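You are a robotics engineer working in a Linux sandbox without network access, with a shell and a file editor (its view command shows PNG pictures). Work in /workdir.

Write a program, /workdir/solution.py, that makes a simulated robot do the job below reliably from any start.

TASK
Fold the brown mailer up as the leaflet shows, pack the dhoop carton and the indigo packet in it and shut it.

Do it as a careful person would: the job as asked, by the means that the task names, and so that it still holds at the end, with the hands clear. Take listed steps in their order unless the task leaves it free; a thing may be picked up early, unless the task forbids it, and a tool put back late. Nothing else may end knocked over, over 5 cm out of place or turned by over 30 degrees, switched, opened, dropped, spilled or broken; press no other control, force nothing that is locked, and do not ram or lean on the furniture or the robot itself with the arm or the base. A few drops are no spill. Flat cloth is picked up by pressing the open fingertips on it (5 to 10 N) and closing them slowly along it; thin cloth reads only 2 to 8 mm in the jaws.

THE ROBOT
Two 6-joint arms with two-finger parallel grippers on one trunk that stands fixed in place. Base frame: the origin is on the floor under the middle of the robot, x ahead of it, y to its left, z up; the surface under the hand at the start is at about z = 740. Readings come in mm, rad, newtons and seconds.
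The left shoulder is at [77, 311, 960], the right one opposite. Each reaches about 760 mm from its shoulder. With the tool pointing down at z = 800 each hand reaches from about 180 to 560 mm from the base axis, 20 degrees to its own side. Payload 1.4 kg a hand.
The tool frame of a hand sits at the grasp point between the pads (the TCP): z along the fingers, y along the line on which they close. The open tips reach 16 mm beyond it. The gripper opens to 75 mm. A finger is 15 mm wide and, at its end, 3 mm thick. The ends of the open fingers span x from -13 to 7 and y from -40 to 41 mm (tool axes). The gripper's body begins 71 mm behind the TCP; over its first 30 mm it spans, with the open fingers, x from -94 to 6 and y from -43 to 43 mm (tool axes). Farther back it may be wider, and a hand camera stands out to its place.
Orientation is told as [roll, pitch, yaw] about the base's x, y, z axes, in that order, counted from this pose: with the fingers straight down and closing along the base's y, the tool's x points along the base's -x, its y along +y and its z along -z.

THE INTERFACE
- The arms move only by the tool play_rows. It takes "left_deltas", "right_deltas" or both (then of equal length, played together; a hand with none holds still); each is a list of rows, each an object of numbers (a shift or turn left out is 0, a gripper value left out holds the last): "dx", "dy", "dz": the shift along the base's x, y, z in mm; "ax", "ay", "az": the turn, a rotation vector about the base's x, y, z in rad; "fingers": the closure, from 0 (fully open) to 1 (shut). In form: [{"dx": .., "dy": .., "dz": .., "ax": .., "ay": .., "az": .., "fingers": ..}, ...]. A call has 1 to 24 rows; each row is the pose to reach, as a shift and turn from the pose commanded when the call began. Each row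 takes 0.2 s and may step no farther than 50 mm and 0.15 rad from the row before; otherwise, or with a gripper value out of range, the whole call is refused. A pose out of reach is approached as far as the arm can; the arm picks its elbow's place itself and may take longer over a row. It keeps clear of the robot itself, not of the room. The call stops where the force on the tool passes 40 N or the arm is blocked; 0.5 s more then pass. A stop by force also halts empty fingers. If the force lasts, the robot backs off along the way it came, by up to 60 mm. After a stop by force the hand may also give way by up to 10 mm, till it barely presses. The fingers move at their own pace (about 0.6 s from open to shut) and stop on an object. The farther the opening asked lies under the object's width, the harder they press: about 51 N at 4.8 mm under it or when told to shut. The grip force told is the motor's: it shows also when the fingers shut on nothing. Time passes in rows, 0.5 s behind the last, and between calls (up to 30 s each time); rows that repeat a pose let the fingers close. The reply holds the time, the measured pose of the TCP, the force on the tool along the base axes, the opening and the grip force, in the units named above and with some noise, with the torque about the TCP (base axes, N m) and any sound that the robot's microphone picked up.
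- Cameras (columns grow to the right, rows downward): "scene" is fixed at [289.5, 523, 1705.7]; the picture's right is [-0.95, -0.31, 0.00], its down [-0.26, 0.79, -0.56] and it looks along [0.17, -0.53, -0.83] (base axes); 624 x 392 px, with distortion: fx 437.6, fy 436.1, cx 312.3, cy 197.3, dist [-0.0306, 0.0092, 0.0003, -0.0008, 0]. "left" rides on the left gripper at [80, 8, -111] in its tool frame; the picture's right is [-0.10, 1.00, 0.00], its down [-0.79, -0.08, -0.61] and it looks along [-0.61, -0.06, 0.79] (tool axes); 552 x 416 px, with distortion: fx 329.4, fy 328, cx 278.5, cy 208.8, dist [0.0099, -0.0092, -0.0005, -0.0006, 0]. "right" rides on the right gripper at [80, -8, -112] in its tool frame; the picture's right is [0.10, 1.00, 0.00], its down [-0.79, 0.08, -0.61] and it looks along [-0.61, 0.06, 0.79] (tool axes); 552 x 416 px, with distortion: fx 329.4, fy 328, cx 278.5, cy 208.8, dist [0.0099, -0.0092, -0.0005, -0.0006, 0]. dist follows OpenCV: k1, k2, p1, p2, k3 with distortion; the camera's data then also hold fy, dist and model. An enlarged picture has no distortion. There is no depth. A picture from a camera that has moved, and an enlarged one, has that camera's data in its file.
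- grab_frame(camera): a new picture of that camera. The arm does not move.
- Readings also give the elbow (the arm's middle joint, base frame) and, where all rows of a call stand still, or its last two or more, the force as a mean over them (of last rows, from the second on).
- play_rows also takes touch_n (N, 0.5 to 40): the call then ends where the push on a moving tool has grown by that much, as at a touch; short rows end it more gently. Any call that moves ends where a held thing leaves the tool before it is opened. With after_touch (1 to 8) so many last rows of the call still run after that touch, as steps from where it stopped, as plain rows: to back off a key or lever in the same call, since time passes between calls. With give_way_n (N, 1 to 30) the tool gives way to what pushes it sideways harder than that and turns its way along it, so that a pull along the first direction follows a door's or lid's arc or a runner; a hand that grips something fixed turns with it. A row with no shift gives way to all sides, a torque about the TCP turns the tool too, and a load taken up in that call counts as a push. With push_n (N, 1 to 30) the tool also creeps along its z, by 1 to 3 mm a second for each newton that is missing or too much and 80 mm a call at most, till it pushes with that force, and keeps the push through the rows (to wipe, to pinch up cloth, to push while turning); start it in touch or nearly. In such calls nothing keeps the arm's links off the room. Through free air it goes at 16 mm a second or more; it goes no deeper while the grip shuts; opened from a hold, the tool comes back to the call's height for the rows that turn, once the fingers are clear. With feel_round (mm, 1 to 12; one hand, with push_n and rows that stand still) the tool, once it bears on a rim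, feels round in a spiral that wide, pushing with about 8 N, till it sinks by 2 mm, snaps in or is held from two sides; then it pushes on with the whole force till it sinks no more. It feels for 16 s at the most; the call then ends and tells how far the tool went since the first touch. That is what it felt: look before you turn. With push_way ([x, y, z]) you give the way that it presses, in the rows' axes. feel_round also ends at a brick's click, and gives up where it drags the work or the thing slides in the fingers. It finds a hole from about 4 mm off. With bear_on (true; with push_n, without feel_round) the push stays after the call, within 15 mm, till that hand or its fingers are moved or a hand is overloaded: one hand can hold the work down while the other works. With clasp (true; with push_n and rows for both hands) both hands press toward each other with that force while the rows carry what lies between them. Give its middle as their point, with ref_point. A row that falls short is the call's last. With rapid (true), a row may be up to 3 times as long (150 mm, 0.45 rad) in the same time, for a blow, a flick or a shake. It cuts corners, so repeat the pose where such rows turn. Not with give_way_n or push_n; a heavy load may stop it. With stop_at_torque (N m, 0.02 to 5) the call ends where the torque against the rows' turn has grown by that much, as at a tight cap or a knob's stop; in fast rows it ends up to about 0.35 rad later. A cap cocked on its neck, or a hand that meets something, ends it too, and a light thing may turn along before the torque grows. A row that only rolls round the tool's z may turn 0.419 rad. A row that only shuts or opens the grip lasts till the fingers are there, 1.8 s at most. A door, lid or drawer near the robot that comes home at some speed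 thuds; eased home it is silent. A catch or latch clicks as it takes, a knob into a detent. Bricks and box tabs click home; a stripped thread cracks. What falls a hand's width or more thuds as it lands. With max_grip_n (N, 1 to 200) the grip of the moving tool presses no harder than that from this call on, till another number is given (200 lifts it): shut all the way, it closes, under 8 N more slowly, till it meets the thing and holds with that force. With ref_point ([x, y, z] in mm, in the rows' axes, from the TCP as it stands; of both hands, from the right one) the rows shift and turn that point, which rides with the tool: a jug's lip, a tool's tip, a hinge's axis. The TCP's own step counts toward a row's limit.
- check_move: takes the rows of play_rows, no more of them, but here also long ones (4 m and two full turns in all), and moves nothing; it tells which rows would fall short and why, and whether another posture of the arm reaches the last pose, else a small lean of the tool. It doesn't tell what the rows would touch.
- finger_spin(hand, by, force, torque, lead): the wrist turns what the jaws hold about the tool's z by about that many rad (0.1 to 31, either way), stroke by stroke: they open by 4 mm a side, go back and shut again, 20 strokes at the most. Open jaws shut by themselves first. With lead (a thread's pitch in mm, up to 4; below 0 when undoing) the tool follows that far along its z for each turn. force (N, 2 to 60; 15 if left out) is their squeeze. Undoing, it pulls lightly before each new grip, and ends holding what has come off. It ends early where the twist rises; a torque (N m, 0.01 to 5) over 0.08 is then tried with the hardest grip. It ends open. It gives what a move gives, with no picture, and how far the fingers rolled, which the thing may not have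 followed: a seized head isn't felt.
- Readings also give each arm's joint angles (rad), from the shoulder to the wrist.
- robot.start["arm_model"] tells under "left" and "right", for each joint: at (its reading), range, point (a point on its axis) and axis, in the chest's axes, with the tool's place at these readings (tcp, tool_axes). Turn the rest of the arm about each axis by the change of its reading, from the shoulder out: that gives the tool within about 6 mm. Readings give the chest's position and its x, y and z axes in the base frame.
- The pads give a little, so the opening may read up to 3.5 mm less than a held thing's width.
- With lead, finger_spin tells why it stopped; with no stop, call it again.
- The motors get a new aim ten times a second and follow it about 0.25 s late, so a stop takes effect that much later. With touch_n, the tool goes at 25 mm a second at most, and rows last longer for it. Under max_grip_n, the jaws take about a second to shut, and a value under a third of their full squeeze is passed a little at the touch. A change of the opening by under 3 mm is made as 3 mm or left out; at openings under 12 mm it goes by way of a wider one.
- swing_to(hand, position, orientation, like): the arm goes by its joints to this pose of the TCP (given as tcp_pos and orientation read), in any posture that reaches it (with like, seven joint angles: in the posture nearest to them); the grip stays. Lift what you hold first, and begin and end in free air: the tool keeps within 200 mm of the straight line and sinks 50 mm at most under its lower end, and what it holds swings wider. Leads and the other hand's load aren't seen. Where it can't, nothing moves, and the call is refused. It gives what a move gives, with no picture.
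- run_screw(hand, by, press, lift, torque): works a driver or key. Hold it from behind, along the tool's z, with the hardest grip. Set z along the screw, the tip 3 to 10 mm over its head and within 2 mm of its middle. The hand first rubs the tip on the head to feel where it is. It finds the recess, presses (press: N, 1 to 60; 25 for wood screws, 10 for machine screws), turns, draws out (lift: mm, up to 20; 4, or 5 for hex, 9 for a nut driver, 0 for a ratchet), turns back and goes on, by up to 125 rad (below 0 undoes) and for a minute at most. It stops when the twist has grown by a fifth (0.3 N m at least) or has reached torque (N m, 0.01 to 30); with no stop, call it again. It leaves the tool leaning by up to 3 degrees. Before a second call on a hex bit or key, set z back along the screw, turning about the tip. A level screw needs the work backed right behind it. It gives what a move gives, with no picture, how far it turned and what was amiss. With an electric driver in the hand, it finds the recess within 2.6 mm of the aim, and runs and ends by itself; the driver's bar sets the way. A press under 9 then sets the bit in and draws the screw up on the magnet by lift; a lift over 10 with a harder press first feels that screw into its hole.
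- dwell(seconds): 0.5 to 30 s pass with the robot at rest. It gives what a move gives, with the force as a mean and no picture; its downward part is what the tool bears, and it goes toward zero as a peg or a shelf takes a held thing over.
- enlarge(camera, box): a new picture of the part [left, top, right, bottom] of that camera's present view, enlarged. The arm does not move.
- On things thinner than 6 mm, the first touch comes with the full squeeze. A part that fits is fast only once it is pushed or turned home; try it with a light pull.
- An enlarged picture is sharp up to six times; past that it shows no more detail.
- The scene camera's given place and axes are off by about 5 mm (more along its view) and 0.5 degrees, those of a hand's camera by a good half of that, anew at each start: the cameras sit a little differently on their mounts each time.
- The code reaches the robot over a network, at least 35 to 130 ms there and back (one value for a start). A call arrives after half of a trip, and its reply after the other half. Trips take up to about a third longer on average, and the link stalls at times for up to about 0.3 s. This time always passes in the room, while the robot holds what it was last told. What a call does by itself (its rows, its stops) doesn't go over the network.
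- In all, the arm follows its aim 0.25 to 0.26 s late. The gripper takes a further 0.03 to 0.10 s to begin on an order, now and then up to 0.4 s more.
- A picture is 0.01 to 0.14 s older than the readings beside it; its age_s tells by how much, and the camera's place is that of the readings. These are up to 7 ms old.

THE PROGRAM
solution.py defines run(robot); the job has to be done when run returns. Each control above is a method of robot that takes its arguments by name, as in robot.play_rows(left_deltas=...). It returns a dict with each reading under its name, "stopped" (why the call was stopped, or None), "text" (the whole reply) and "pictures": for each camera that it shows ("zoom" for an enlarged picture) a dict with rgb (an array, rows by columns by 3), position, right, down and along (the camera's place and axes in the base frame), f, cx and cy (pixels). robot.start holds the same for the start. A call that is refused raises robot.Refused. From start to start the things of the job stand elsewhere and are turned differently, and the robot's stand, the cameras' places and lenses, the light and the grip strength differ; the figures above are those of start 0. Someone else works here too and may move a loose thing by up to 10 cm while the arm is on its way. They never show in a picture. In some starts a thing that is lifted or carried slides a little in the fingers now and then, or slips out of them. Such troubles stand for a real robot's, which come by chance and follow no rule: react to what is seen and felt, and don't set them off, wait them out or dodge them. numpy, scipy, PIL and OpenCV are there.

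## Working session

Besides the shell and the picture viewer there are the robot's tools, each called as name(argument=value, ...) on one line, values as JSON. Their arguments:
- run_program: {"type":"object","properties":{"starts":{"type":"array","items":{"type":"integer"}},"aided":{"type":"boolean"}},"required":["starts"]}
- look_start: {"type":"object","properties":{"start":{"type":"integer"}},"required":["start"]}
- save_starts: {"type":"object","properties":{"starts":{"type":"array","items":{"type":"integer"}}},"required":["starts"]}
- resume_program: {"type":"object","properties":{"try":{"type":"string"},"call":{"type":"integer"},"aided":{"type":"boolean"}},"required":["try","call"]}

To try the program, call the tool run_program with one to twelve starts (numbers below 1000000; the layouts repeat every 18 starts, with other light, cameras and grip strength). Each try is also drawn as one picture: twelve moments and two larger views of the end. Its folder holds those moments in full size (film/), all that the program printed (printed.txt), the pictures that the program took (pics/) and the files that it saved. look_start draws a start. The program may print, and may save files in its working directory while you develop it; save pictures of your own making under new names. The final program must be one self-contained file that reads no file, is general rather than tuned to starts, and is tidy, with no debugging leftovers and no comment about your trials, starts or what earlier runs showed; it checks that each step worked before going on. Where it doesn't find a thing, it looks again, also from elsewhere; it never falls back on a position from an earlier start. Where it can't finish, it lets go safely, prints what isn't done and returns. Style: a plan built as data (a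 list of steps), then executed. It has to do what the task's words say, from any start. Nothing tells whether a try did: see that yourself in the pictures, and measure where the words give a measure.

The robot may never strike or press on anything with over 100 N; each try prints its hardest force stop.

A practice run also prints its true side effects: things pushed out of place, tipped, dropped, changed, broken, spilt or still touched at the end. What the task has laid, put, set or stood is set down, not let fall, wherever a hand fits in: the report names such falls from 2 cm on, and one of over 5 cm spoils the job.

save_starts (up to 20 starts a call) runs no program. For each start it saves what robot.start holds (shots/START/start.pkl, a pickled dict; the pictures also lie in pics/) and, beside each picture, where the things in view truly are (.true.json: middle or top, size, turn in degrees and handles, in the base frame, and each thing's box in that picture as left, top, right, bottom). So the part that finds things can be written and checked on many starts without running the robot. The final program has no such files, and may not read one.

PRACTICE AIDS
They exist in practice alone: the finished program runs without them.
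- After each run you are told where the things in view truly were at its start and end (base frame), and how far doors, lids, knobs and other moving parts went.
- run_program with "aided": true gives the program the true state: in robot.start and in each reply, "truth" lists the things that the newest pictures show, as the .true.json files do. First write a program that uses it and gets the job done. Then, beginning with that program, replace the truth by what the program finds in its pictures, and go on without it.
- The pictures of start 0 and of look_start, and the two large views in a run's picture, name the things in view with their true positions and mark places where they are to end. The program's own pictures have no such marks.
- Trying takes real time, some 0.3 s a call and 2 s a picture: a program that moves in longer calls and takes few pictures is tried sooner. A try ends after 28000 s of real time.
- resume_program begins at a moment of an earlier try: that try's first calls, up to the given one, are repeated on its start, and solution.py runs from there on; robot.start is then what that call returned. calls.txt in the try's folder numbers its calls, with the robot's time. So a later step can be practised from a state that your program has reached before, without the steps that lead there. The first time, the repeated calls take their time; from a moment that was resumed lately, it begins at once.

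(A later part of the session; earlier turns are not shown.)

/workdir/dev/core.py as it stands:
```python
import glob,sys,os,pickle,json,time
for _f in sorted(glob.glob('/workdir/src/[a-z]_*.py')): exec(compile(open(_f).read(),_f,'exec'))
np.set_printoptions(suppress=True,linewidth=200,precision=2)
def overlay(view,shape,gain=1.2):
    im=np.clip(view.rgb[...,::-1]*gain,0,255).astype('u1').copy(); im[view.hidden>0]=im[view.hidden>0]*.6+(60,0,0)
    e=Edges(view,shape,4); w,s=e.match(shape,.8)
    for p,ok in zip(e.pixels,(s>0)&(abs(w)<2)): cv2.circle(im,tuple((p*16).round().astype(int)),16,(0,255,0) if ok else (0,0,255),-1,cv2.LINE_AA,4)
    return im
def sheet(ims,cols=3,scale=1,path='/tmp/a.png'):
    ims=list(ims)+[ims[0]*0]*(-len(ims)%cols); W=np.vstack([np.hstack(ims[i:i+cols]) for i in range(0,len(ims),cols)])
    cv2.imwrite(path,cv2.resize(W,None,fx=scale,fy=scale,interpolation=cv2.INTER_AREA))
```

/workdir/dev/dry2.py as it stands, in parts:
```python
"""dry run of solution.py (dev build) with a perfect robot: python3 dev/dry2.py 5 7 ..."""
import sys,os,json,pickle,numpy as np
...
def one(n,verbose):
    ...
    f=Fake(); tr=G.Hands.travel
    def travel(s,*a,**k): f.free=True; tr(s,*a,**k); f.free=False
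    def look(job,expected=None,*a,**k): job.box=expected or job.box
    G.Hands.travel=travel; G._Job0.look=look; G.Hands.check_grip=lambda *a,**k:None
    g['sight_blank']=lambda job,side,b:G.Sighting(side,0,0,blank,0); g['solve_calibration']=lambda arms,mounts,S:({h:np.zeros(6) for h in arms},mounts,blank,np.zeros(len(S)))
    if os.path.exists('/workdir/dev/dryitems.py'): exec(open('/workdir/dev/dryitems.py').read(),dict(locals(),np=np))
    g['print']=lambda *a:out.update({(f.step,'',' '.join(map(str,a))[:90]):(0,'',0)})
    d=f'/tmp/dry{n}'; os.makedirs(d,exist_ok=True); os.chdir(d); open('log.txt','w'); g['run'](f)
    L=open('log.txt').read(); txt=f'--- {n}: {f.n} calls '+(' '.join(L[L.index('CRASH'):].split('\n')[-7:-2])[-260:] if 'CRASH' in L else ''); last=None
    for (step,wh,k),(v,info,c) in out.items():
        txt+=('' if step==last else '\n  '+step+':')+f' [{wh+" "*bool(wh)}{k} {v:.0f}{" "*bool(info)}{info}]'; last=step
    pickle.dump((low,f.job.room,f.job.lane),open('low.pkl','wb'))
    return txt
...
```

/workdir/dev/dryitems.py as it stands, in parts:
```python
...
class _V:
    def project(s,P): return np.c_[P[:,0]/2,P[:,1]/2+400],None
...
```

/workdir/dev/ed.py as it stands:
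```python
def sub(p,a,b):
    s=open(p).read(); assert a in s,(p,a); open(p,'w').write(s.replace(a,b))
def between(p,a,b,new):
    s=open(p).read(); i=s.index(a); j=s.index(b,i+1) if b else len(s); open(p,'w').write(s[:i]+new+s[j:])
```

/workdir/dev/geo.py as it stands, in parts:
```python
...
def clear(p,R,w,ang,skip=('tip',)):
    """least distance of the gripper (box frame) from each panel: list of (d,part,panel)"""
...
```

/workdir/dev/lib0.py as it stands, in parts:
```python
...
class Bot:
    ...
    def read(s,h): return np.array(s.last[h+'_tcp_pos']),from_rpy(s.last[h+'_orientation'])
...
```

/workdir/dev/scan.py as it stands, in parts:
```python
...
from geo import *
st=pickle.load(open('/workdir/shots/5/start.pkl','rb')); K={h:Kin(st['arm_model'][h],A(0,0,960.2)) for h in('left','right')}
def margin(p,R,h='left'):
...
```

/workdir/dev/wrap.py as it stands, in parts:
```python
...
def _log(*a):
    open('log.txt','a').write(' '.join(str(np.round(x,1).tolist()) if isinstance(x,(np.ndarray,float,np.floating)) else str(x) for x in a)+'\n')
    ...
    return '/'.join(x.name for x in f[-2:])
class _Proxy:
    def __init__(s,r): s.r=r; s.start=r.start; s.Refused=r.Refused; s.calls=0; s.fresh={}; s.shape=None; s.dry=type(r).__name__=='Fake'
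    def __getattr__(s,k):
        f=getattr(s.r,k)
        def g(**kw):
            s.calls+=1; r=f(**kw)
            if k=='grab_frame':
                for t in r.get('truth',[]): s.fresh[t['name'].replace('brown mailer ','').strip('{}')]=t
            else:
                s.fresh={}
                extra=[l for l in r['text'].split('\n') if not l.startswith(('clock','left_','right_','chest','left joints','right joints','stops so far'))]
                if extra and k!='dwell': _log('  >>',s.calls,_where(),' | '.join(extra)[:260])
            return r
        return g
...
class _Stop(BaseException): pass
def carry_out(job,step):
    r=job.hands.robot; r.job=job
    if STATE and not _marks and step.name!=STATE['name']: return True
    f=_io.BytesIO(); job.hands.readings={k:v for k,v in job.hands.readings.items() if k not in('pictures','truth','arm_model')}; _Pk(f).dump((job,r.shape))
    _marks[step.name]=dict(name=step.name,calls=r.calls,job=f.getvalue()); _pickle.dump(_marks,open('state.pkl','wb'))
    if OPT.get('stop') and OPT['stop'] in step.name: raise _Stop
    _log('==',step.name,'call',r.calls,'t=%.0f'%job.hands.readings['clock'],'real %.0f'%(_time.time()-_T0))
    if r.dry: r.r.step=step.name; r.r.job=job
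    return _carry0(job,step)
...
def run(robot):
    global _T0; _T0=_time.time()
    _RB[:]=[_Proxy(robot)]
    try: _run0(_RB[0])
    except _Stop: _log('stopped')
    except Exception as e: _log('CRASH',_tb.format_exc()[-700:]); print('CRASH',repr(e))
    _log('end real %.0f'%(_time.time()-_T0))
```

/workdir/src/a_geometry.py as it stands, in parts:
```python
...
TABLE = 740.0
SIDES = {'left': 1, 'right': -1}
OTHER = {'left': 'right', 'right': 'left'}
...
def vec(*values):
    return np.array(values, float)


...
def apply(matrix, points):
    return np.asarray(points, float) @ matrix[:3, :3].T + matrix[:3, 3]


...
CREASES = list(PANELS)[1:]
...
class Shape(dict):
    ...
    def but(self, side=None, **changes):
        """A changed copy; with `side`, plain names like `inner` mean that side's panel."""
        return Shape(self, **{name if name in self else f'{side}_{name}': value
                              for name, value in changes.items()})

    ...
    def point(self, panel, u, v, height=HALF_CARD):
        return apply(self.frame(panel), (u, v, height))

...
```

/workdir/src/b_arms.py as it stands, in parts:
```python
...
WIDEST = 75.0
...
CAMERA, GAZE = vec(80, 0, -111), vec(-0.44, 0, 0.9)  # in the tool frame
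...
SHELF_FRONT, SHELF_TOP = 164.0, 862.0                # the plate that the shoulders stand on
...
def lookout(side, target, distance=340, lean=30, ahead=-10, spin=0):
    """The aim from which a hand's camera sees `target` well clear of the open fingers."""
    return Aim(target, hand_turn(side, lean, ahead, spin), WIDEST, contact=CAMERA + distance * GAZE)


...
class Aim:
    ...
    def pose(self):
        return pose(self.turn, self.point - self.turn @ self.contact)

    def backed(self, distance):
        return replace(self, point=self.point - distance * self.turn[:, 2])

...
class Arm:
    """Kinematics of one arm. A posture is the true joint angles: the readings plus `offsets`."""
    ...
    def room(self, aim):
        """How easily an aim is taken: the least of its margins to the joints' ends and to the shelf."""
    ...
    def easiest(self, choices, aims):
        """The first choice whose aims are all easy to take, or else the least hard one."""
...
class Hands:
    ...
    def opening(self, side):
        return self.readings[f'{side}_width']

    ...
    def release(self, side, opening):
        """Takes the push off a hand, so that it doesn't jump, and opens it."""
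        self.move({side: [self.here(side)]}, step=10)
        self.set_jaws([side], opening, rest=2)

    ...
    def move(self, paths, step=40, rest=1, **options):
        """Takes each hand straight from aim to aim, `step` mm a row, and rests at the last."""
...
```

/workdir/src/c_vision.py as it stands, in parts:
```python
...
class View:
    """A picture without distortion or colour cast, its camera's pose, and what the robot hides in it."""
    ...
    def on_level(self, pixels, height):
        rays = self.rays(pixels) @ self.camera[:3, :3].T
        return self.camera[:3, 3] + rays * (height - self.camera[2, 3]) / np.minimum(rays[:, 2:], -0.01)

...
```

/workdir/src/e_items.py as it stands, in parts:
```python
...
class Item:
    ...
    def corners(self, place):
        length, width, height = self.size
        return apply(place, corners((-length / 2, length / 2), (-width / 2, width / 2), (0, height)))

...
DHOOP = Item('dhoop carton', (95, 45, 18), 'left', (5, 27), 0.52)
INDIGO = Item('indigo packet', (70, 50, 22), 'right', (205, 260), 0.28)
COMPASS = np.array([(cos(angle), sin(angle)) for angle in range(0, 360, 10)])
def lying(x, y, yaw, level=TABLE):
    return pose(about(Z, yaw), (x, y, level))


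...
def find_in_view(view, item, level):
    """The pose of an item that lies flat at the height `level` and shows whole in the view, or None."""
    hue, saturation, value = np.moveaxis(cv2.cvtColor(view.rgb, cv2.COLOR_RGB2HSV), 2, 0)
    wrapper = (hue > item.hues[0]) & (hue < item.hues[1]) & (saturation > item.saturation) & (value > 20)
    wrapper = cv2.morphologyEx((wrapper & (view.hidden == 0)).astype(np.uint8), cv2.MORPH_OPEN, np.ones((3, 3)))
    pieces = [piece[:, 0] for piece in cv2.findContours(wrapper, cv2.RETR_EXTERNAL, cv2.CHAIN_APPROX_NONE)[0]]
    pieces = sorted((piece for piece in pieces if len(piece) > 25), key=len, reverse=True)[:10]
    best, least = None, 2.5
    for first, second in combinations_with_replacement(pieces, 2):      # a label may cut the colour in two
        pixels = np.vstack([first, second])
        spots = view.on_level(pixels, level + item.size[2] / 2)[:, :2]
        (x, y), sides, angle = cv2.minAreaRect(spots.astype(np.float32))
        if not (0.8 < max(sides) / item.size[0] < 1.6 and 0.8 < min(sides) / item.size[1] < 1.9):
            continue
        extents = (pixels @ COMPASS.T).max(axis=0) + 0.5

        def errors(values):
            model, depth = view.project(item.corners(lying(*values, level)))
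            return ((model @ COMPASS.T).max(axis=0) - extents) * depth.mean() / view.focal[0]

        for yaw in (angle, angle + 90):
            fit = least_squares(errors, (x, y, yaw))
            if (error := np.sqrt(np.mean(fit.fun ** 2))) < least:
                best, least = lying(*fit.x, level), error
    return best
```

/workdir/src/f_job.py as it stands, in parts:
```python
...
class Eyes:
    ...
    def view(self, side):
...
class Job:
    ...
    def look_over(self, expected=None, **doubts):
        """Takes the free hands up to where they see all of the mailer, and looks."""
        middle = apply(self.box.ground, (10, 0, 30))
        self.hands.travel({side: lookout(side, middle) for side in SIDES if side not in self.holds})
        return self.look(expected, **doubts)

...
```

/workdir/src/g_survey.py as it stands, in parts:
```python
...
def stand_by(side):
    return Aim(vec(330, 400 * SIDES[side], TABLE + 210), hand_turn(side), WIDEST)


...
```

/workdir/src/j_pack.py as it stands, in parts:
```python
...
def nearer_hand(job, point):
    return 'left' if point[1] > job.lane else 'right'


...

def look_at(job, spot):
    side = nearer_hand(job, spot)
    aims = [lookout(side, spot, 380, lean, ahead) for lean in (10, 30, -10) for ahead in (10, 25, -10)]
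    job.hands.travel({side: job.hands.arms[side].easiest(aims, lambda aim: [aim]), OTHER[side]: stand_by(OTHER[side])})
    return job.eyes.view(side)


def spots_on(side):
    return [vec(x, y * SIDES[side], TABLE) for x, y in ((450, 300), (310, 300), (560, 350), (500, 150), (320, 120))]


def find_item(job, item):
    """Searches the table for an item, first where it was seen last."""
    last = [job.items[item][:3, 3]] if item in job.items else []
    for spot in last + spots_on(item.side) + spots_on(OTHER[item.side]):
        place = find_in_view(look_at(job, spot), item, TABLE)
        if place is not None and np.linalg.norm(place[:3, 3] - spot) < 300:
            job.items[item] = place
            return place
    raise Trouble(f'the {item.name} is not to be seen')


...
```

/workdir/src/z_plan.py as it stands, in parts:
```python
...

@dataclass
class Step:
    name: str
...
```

```bash
cd /workdir; python3 - <<'E'
import sys; sys.path.insert(0,'dev')
from ed import *
sub('dev/wrap.py',"_log('CRASH',_tb.format_exc()[-700:])","_log('CRASH',repr(e),' < '.join('%s:%d'%(x.name,x.lineno) for x in _tb.extract_tb(e.__traceback__)[::-1][:5]))")
sub('dev/dry2.py',"(' '.join(L[L.index('CRASH'):].split('\\n')[-7:-2])[-260:] if 'CRASH' in L else '')","(L[L.index('CRASH'):].split('\\n')[0] if 'CRASH' in L else '')")
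E
cat > dev/it.py <<'E'
exec(open('/workdir/dev/core.py').read())
def picture(run,call):
    grabs=[int(l.split()[0]) for l in open(run+'/calls.txt') if 'grab_frame' in l]
    files=sorted(f for f in glob.glob(run+'/pics/*.png') if not os.path.basename(f).startswith('000'))
    f=files[grabs.index(call)-len(grabs)]; p=json.load(open(f[:-3]+'json')); p['rgb']=cv2.imread(f)[...,::-1].copy(); return p
def load_view(run,v): return View(picture(run,v[0]),v[2],v[3])
def load_item(f):
    d=pickle.load(open(f,'rb')); d['v']=load_view(os.path.dirname(f),d['view']); d['it']=DHOOP if 'dh' in d['item'] else INDIGO; return d
E
cat > /tmp/t8.py <<'E'
exec(open('/workdir/dev/it.py').read())
ims=[]
for f in ['061_start0/item0040','061_start0/item0042','061_start16/item0040','061_start9/item0042','061_start5/item0042','061_start5/item0040']:
    d=load_item(f'runs/{f}.pkl'); v=d['v']; it=d['it']; t=d['truth']
    h,s,va=np.moveaxis(cv2.cvtColor(v.rgb,cv2.COLOR_RGB2HSV),2,0); m=(h>it.hues[0])&(h<it.hues[1])&(s>it.saturation)
    a=v.rgb[...,::-1].clip(0,255).astype('u1').copy(); a[v.hidden>0]//=3
    P=v.project(it.corners(lying(*t['centre'][:2],t['yaw'])))[0]; x,y=(P.mean(0)-69).astype(int).clip(0,(414,278)); b=a.copy(); b[m]=(0,255,0)
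    for p in P: cv2.circle(b,tuple(p.round().astype(int)),1,(255,0,255),-1)
    z=np.vstack([cv2.resize(k[y:y+138,x:x+138],(208,208)) for k in (a,b)]); ims.append(np.hstack([a,z]))
sheet(ims,2)
E
python3 /tmp/t8.py
```

```text
(no output)
```

View /tmp/a.png

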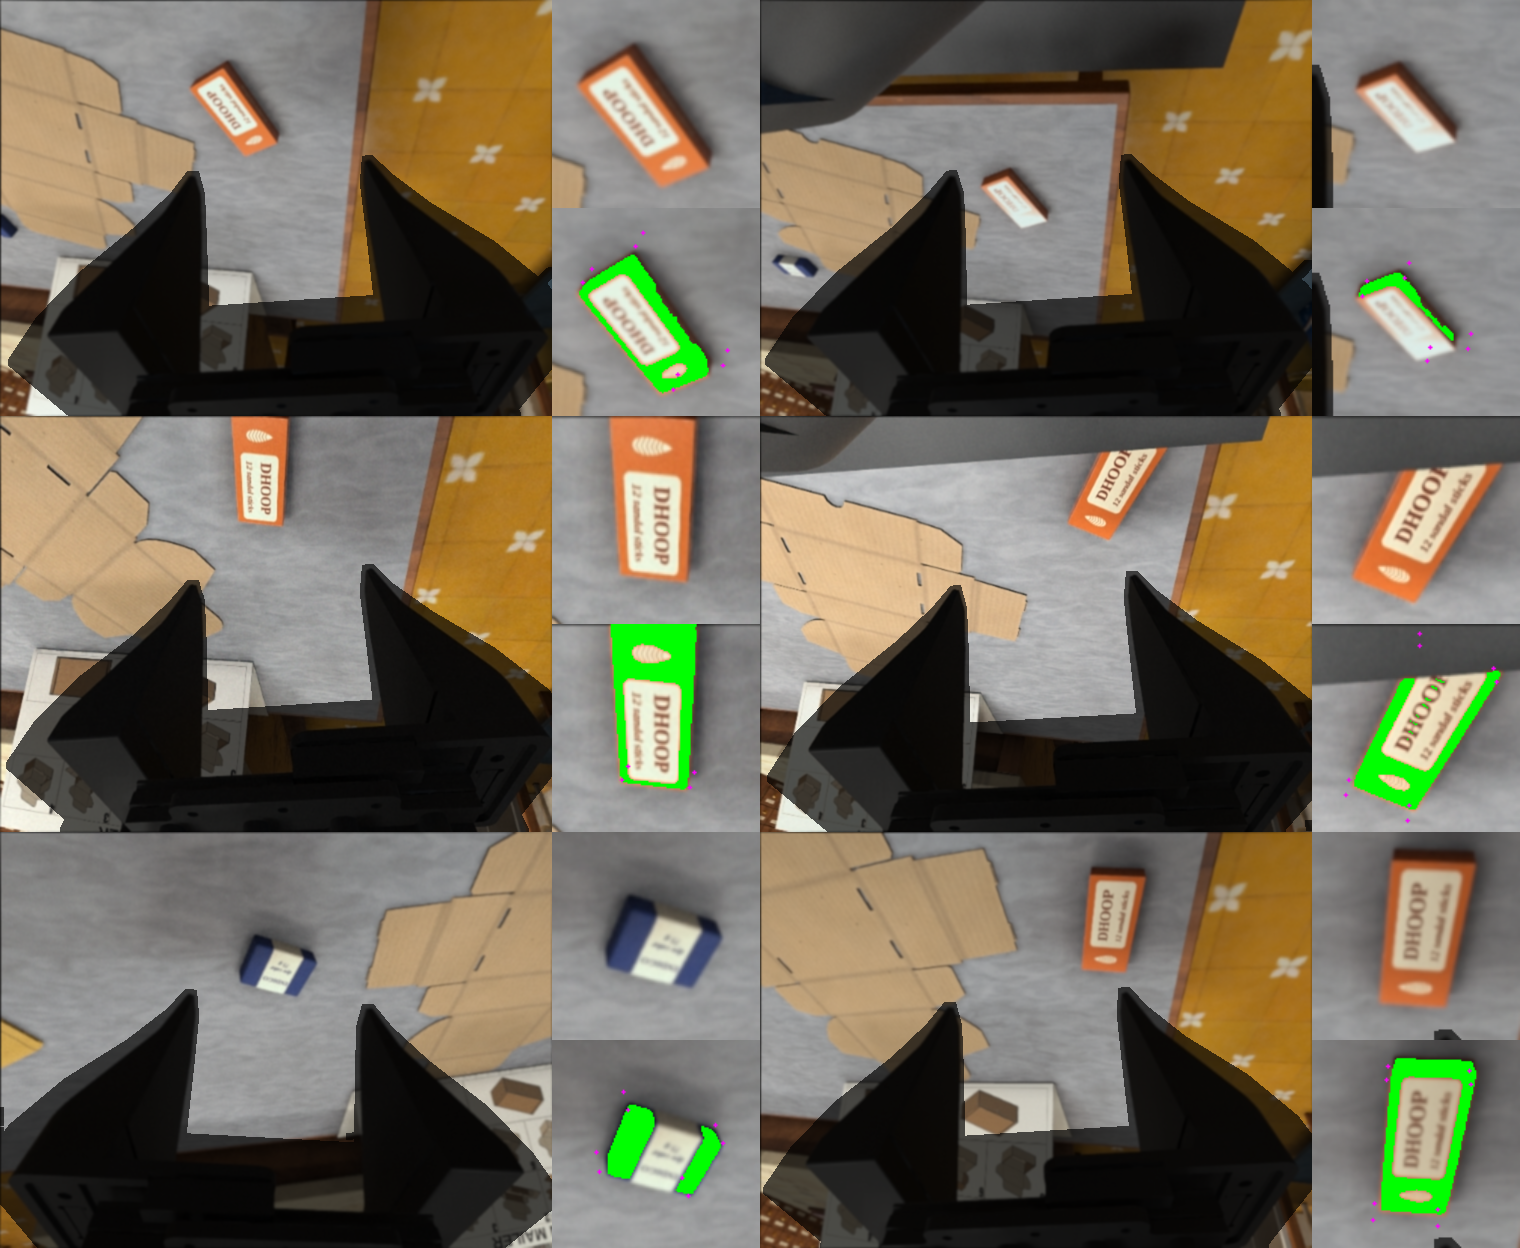

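```bash
cd /workdir; python3 - <<'E'
import sys; sys.path.insert(0,'dev')
from ed import *
p='src/e_items.py'
between(p,"    best, least = None, 2.5",None,'''    best, least = None, 3.5
    for first, second in combinations_with_replacement(pieces, 2):      # a label may cut the colour in two
        pixels = np.vstack([first, second])
        spots = view.on_level(pixels, level + item.size[2] / 2)[:, :2]
        (x, y), sides, angle = cv2.minAreaRect(spots.astype(np.float32))
        if not (0.75 < max(sides) / item.size[0] < 1.6 and 0.75 < min(sides) / item.size[1] < 1.9):
            continue
        extents = (pixels @ COMPASS.T).max(axis=0)

        def errors(values):
            """The last value is by how many pixels blur has shrunk the coloured patch."""
            model, depth = view.project(item.corners(lying(*values[:3], level)))
            gaps = np.r_[(model @ COMPASS.T).max(axis=0) - extents - values[3], 2 * (values[3] - 3)]
            return gaps * depth.mean() / view.focal[0]

        for yaw in (angle, angle + 90):
            fit = least_squares(errors, (x, y, yaw, 3))
            if (error := np.sqrt(np.mean(fit.fun ** 2))) < least:
                best, least = lying(*fit.x[:3], level), error
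    return best


''')
p='src/j_pack.py'
between(p,'def look_at','def find_item','''def look_at(job, spot):
    """A view of a spot on the table, from a camera that is clear of the shelf under the shoulders."""
    side = nearer_hand(job, spot)
    aims = [lookout(side, spot, *choice) for choice in product((380, 310), (10, 30, -10, -30), (10, 25, -10), (0, -50, 50))]
    aims = [replace(aim, contact=aim.contact + 40 * X) for aim in aims]
    aims = [aim for aim in aims if apply(aim.pose, CAMERA)[0] > SHELF_FRONT + 25]
    job.hands.travel({side: job.hands.arms[side].easiest(aims, lambda aim: [aim]), OTHER[side]: stand_by(OTHER[side])})
    return job.eyes.view(side)


def spots_on(side):
    return [vec(x, y * SIDES[side], TABLE) for y in (300, 120) for x in (450, 550, 350, 620, 260)]


''')
E
cat > /tmp/t9.py <<'E'
exec(open('/workdir/dev/it.py').read())
_ls=least_squares; E=[]
def least_squares(*a,**k): f=_ls(*a,**k); E.append((np.sqrt(np.mean(f.fun**2)),f.x[3])); return f
for f in sorted(sum([glob.glob(f'runs/{a}*/item*.pkl') for a in sys.argv[1:]],[])):
    d=load_item(f); E.clear(); P=find_in_view(d['v'],d['it'],d['level']); t=d['truth']
    if not E: continue
    s='none'
    if P is not None: s='%5.0f %5.0f %4.0f'%(*(P[:2,3]-t['centre'][:2]),(np.degrees(np.arctan2(P[1,0],P[0,0]))-t['yaw']+90)%180-90) if t else 'no truth %s'%P[:2,3]
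    print(f[5:-4],d['item'][:3],s,'err %.1f shrink %.1f'%min(E))
E
python3 /tmp/t9.py 061; cat > /tmp/t10.py <<'E'
exec(open('/workdir/dev/core.py').read())
st=pickle.load(open('shots/5/start.pkl','rb'))
for side in SIDES:
  arm=Arm(side,st)
  for spot in spots_on(side)+[vec(230,365*SIDES[side],740)]:
    ch=list(product((380, 310), (10, 30, -10, -30), (10, 25, -10), (0, -50, 50)))
    def A(c): a=lookout(side,spot,*c); return [replace(a,contact=a.contact+40*X)]
    ch=[c for c in ch if apply(A(c)[0].pose,CAMERA)[0]>189]; t=time.time(); c=arm.easiest(ch,A); a=A(c)[0]
    if side=='left': print(spot,c,'%.0f'%arm.room(a),apply(a.pose,CAMERA).round(),a.pose[:3,3].round(),'%.1fs'%(time.time()-t))
E
python3 /tmp/t10.py
```

```text
061_start0/item0040 dho     9   -10   -2 err 0.8 shrink 3.5
061_start0/item0046 dho    15   -12   -1 err 2.1 shrink 3.6
061_start0/item0048 dho none err 11.3 shrink -8.0
061_start0/item0058 dho    14   -15   -5 err 2.0 shrink 3.6
061_start16/item0040 dho     6    -3    0 err 1.1 shrink 3.4
061_start16/item0044 dho none err 5.6 shrink 3.9
061_start16/item0048 dho     0    -0    2 err 3.0 shrink 4.6
061_start5/item0040 dho    -6     4    1 err 0.7 shrink 2.8
061_start5/item0042 ind     4     4    2 err 0.6 shrink 3.6
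061_start5/item0044 ind    -0     2    1 err 0.7 shrink 3.6
061_start5/item0046 ind    10     5   12 err 3.3 shrink 6.3
061_start5/item0048 ind     6     5    2 err 0.8 shrink 3.9
061_start5/item0050 ind   320   858   50 err 2.4 shrink 4.2
061_start5/item0060 ind     5     4   -0 err 0.8 shrink 3.4
061_start9/item0040 dho   612  -225  -37 err 3.2 shrink 2.2
061_start9/item0042 dho none err 5.3 shrink 6.4
061_start9/item0044 dho none err 5.0 shrink -2.7
061_start9/item0046 dho   614  -224  -30 err 3.4 shrink 5.0
[450. 300. 740.] (380, 10, 10, 0) 24 [ 266.  359. 1050.] [364. 340. 956.] 0.0s
[550. 300. 740.] (380, 10, 10, 0) 17 [ 366.  359. 1050.] [464. 340. 956.] 0.0s
[350. 300. 740.] (380, 10, 10, -50) 23 [ 214.  455. 1041.] [282. 376. 953.] 0.0s
[620. 300. 740.] (380, 10, 25, 0) 45 [362. 359. 991.] [481. 340. 926.] 0.1s
[260. 300. 740.] (310, 10, -10, 0) 20 [ 213.  348. 1027.] [273. 329. 906.] 0.2s
[450. 120. 740.] (380, 10, 10, 0) 30 [ 266.  179. 1050.] [364. 160. 956.] 0.0s
[550. 120. 740.] (380, 10, 10, 0) 20 [ 366.  179. 1050.] [464. 160. 956.] 0.0s
[350. 120. 740.] (380, 10, 10, -50) 31 [ 214.  275. 1041.] [282. 196. 953.] 0.0s
[620. 120. 740.] (380, 10, 25, 0) 48 [362. 179. 991.] [481. 160. 926.] 0.2s
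[260. 120. 740.] (380, 10, -10, 0) 12 [ 193.  179. 1094.] [253. 160. 972.] 0.0s
[230. 365. 740.] (380, -10, -10, -50) 7 [ 211.  402. 1103.] [241. 360. 975.] 0.1s
```

```bash
cd /workdir; python3 - <<'E'
import sys; sys.path.insert(0,'dev')
from ed import *
sub('src/e_items.py',"None, 3.5","None, 2.0")
between('src/z_plan.py','def carry_out','def run','''def let_go(job):
    """Takes the push off both hands, opens them, and draws them back and up."""
    hands = job.hands
    job.holds.clear()
    for side in SIDES:
        hands.release(side, min(WIDEST, max(hands.opening(side) + 8, 24)))
    for side in SIDES:
        here = hands.here(side)
        if here.point[2] < TABLE + 190:
            back = here.backed(70)
            hands.move({side: [back, replace(back, point=back.point + 50 * Z)]}, step=20)


def take_stock(job):
    let_go(job)
    if job.room is not None:
        job.look_over(job.box.but(pitch=0), x=25, y=25, yaw=10, **dict.fromkeys(CREASES, 20))


def carry_out(job, step):
    for attempt in range(ATTEMPTS):
        try:
            if attempt:
                take_stock(job)
            if not step.done(job):
                step.act(job)
            if step.done(job):
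                return True
            print(f'{step.name}: it did not work')
        except (Trouble, job.hands.robot.Refused) as trouble:
            print(f'{step.name}: {trouble}')
    return False


''')
sub('src/z_plan.py',"@dataclass\nclass Step","ATTEMPTS = 3\n\n\n@dataclass\nclass Step")
sub('dev/wrap.py',"class _Proxy:","def print(*a): _log('!!',*a)\nclass _Proxy:")
sub('dev/wrap.py',"print('CRASH',repr(e))","_sys.stdout.write('CRASH')")
E
./b moves=1; export OMP_NUM_THREADS=1; python3 dev/dry2.py 5 9 -v
```

```text
--- 5: 271 calls 
  see that the indigo packet is out of the way: [put (180, 15, 0) [ 480. -360.  740.] 0]
  fold up the front wall: [let_flaps_go lim lj4 0]
  pack the dhoop carton: [put (180, 15, 0) [385.   0. 743.] 0]
  pack the indigo packet: [put (0, 15, 0) [385.   0. 761.] 0]
--- 9: 283 calls 
  see that the dhoop carton is out of the way: [put (180, -15, 0) [360. 360. 740.] 0]
  see that the indigo packet is out of the way: [put (0, -15, 0) [ 300. -345.  740.] 0]
  fold up the front wall: [let_flaps_go lim lj4 0]
  pack the dhoop carton: [put (180, 15, 0) [385.   0. 743.] 0]
  pack the indigo packet: [put (0, 15, 0) [385.   0. 761.] 0]
```

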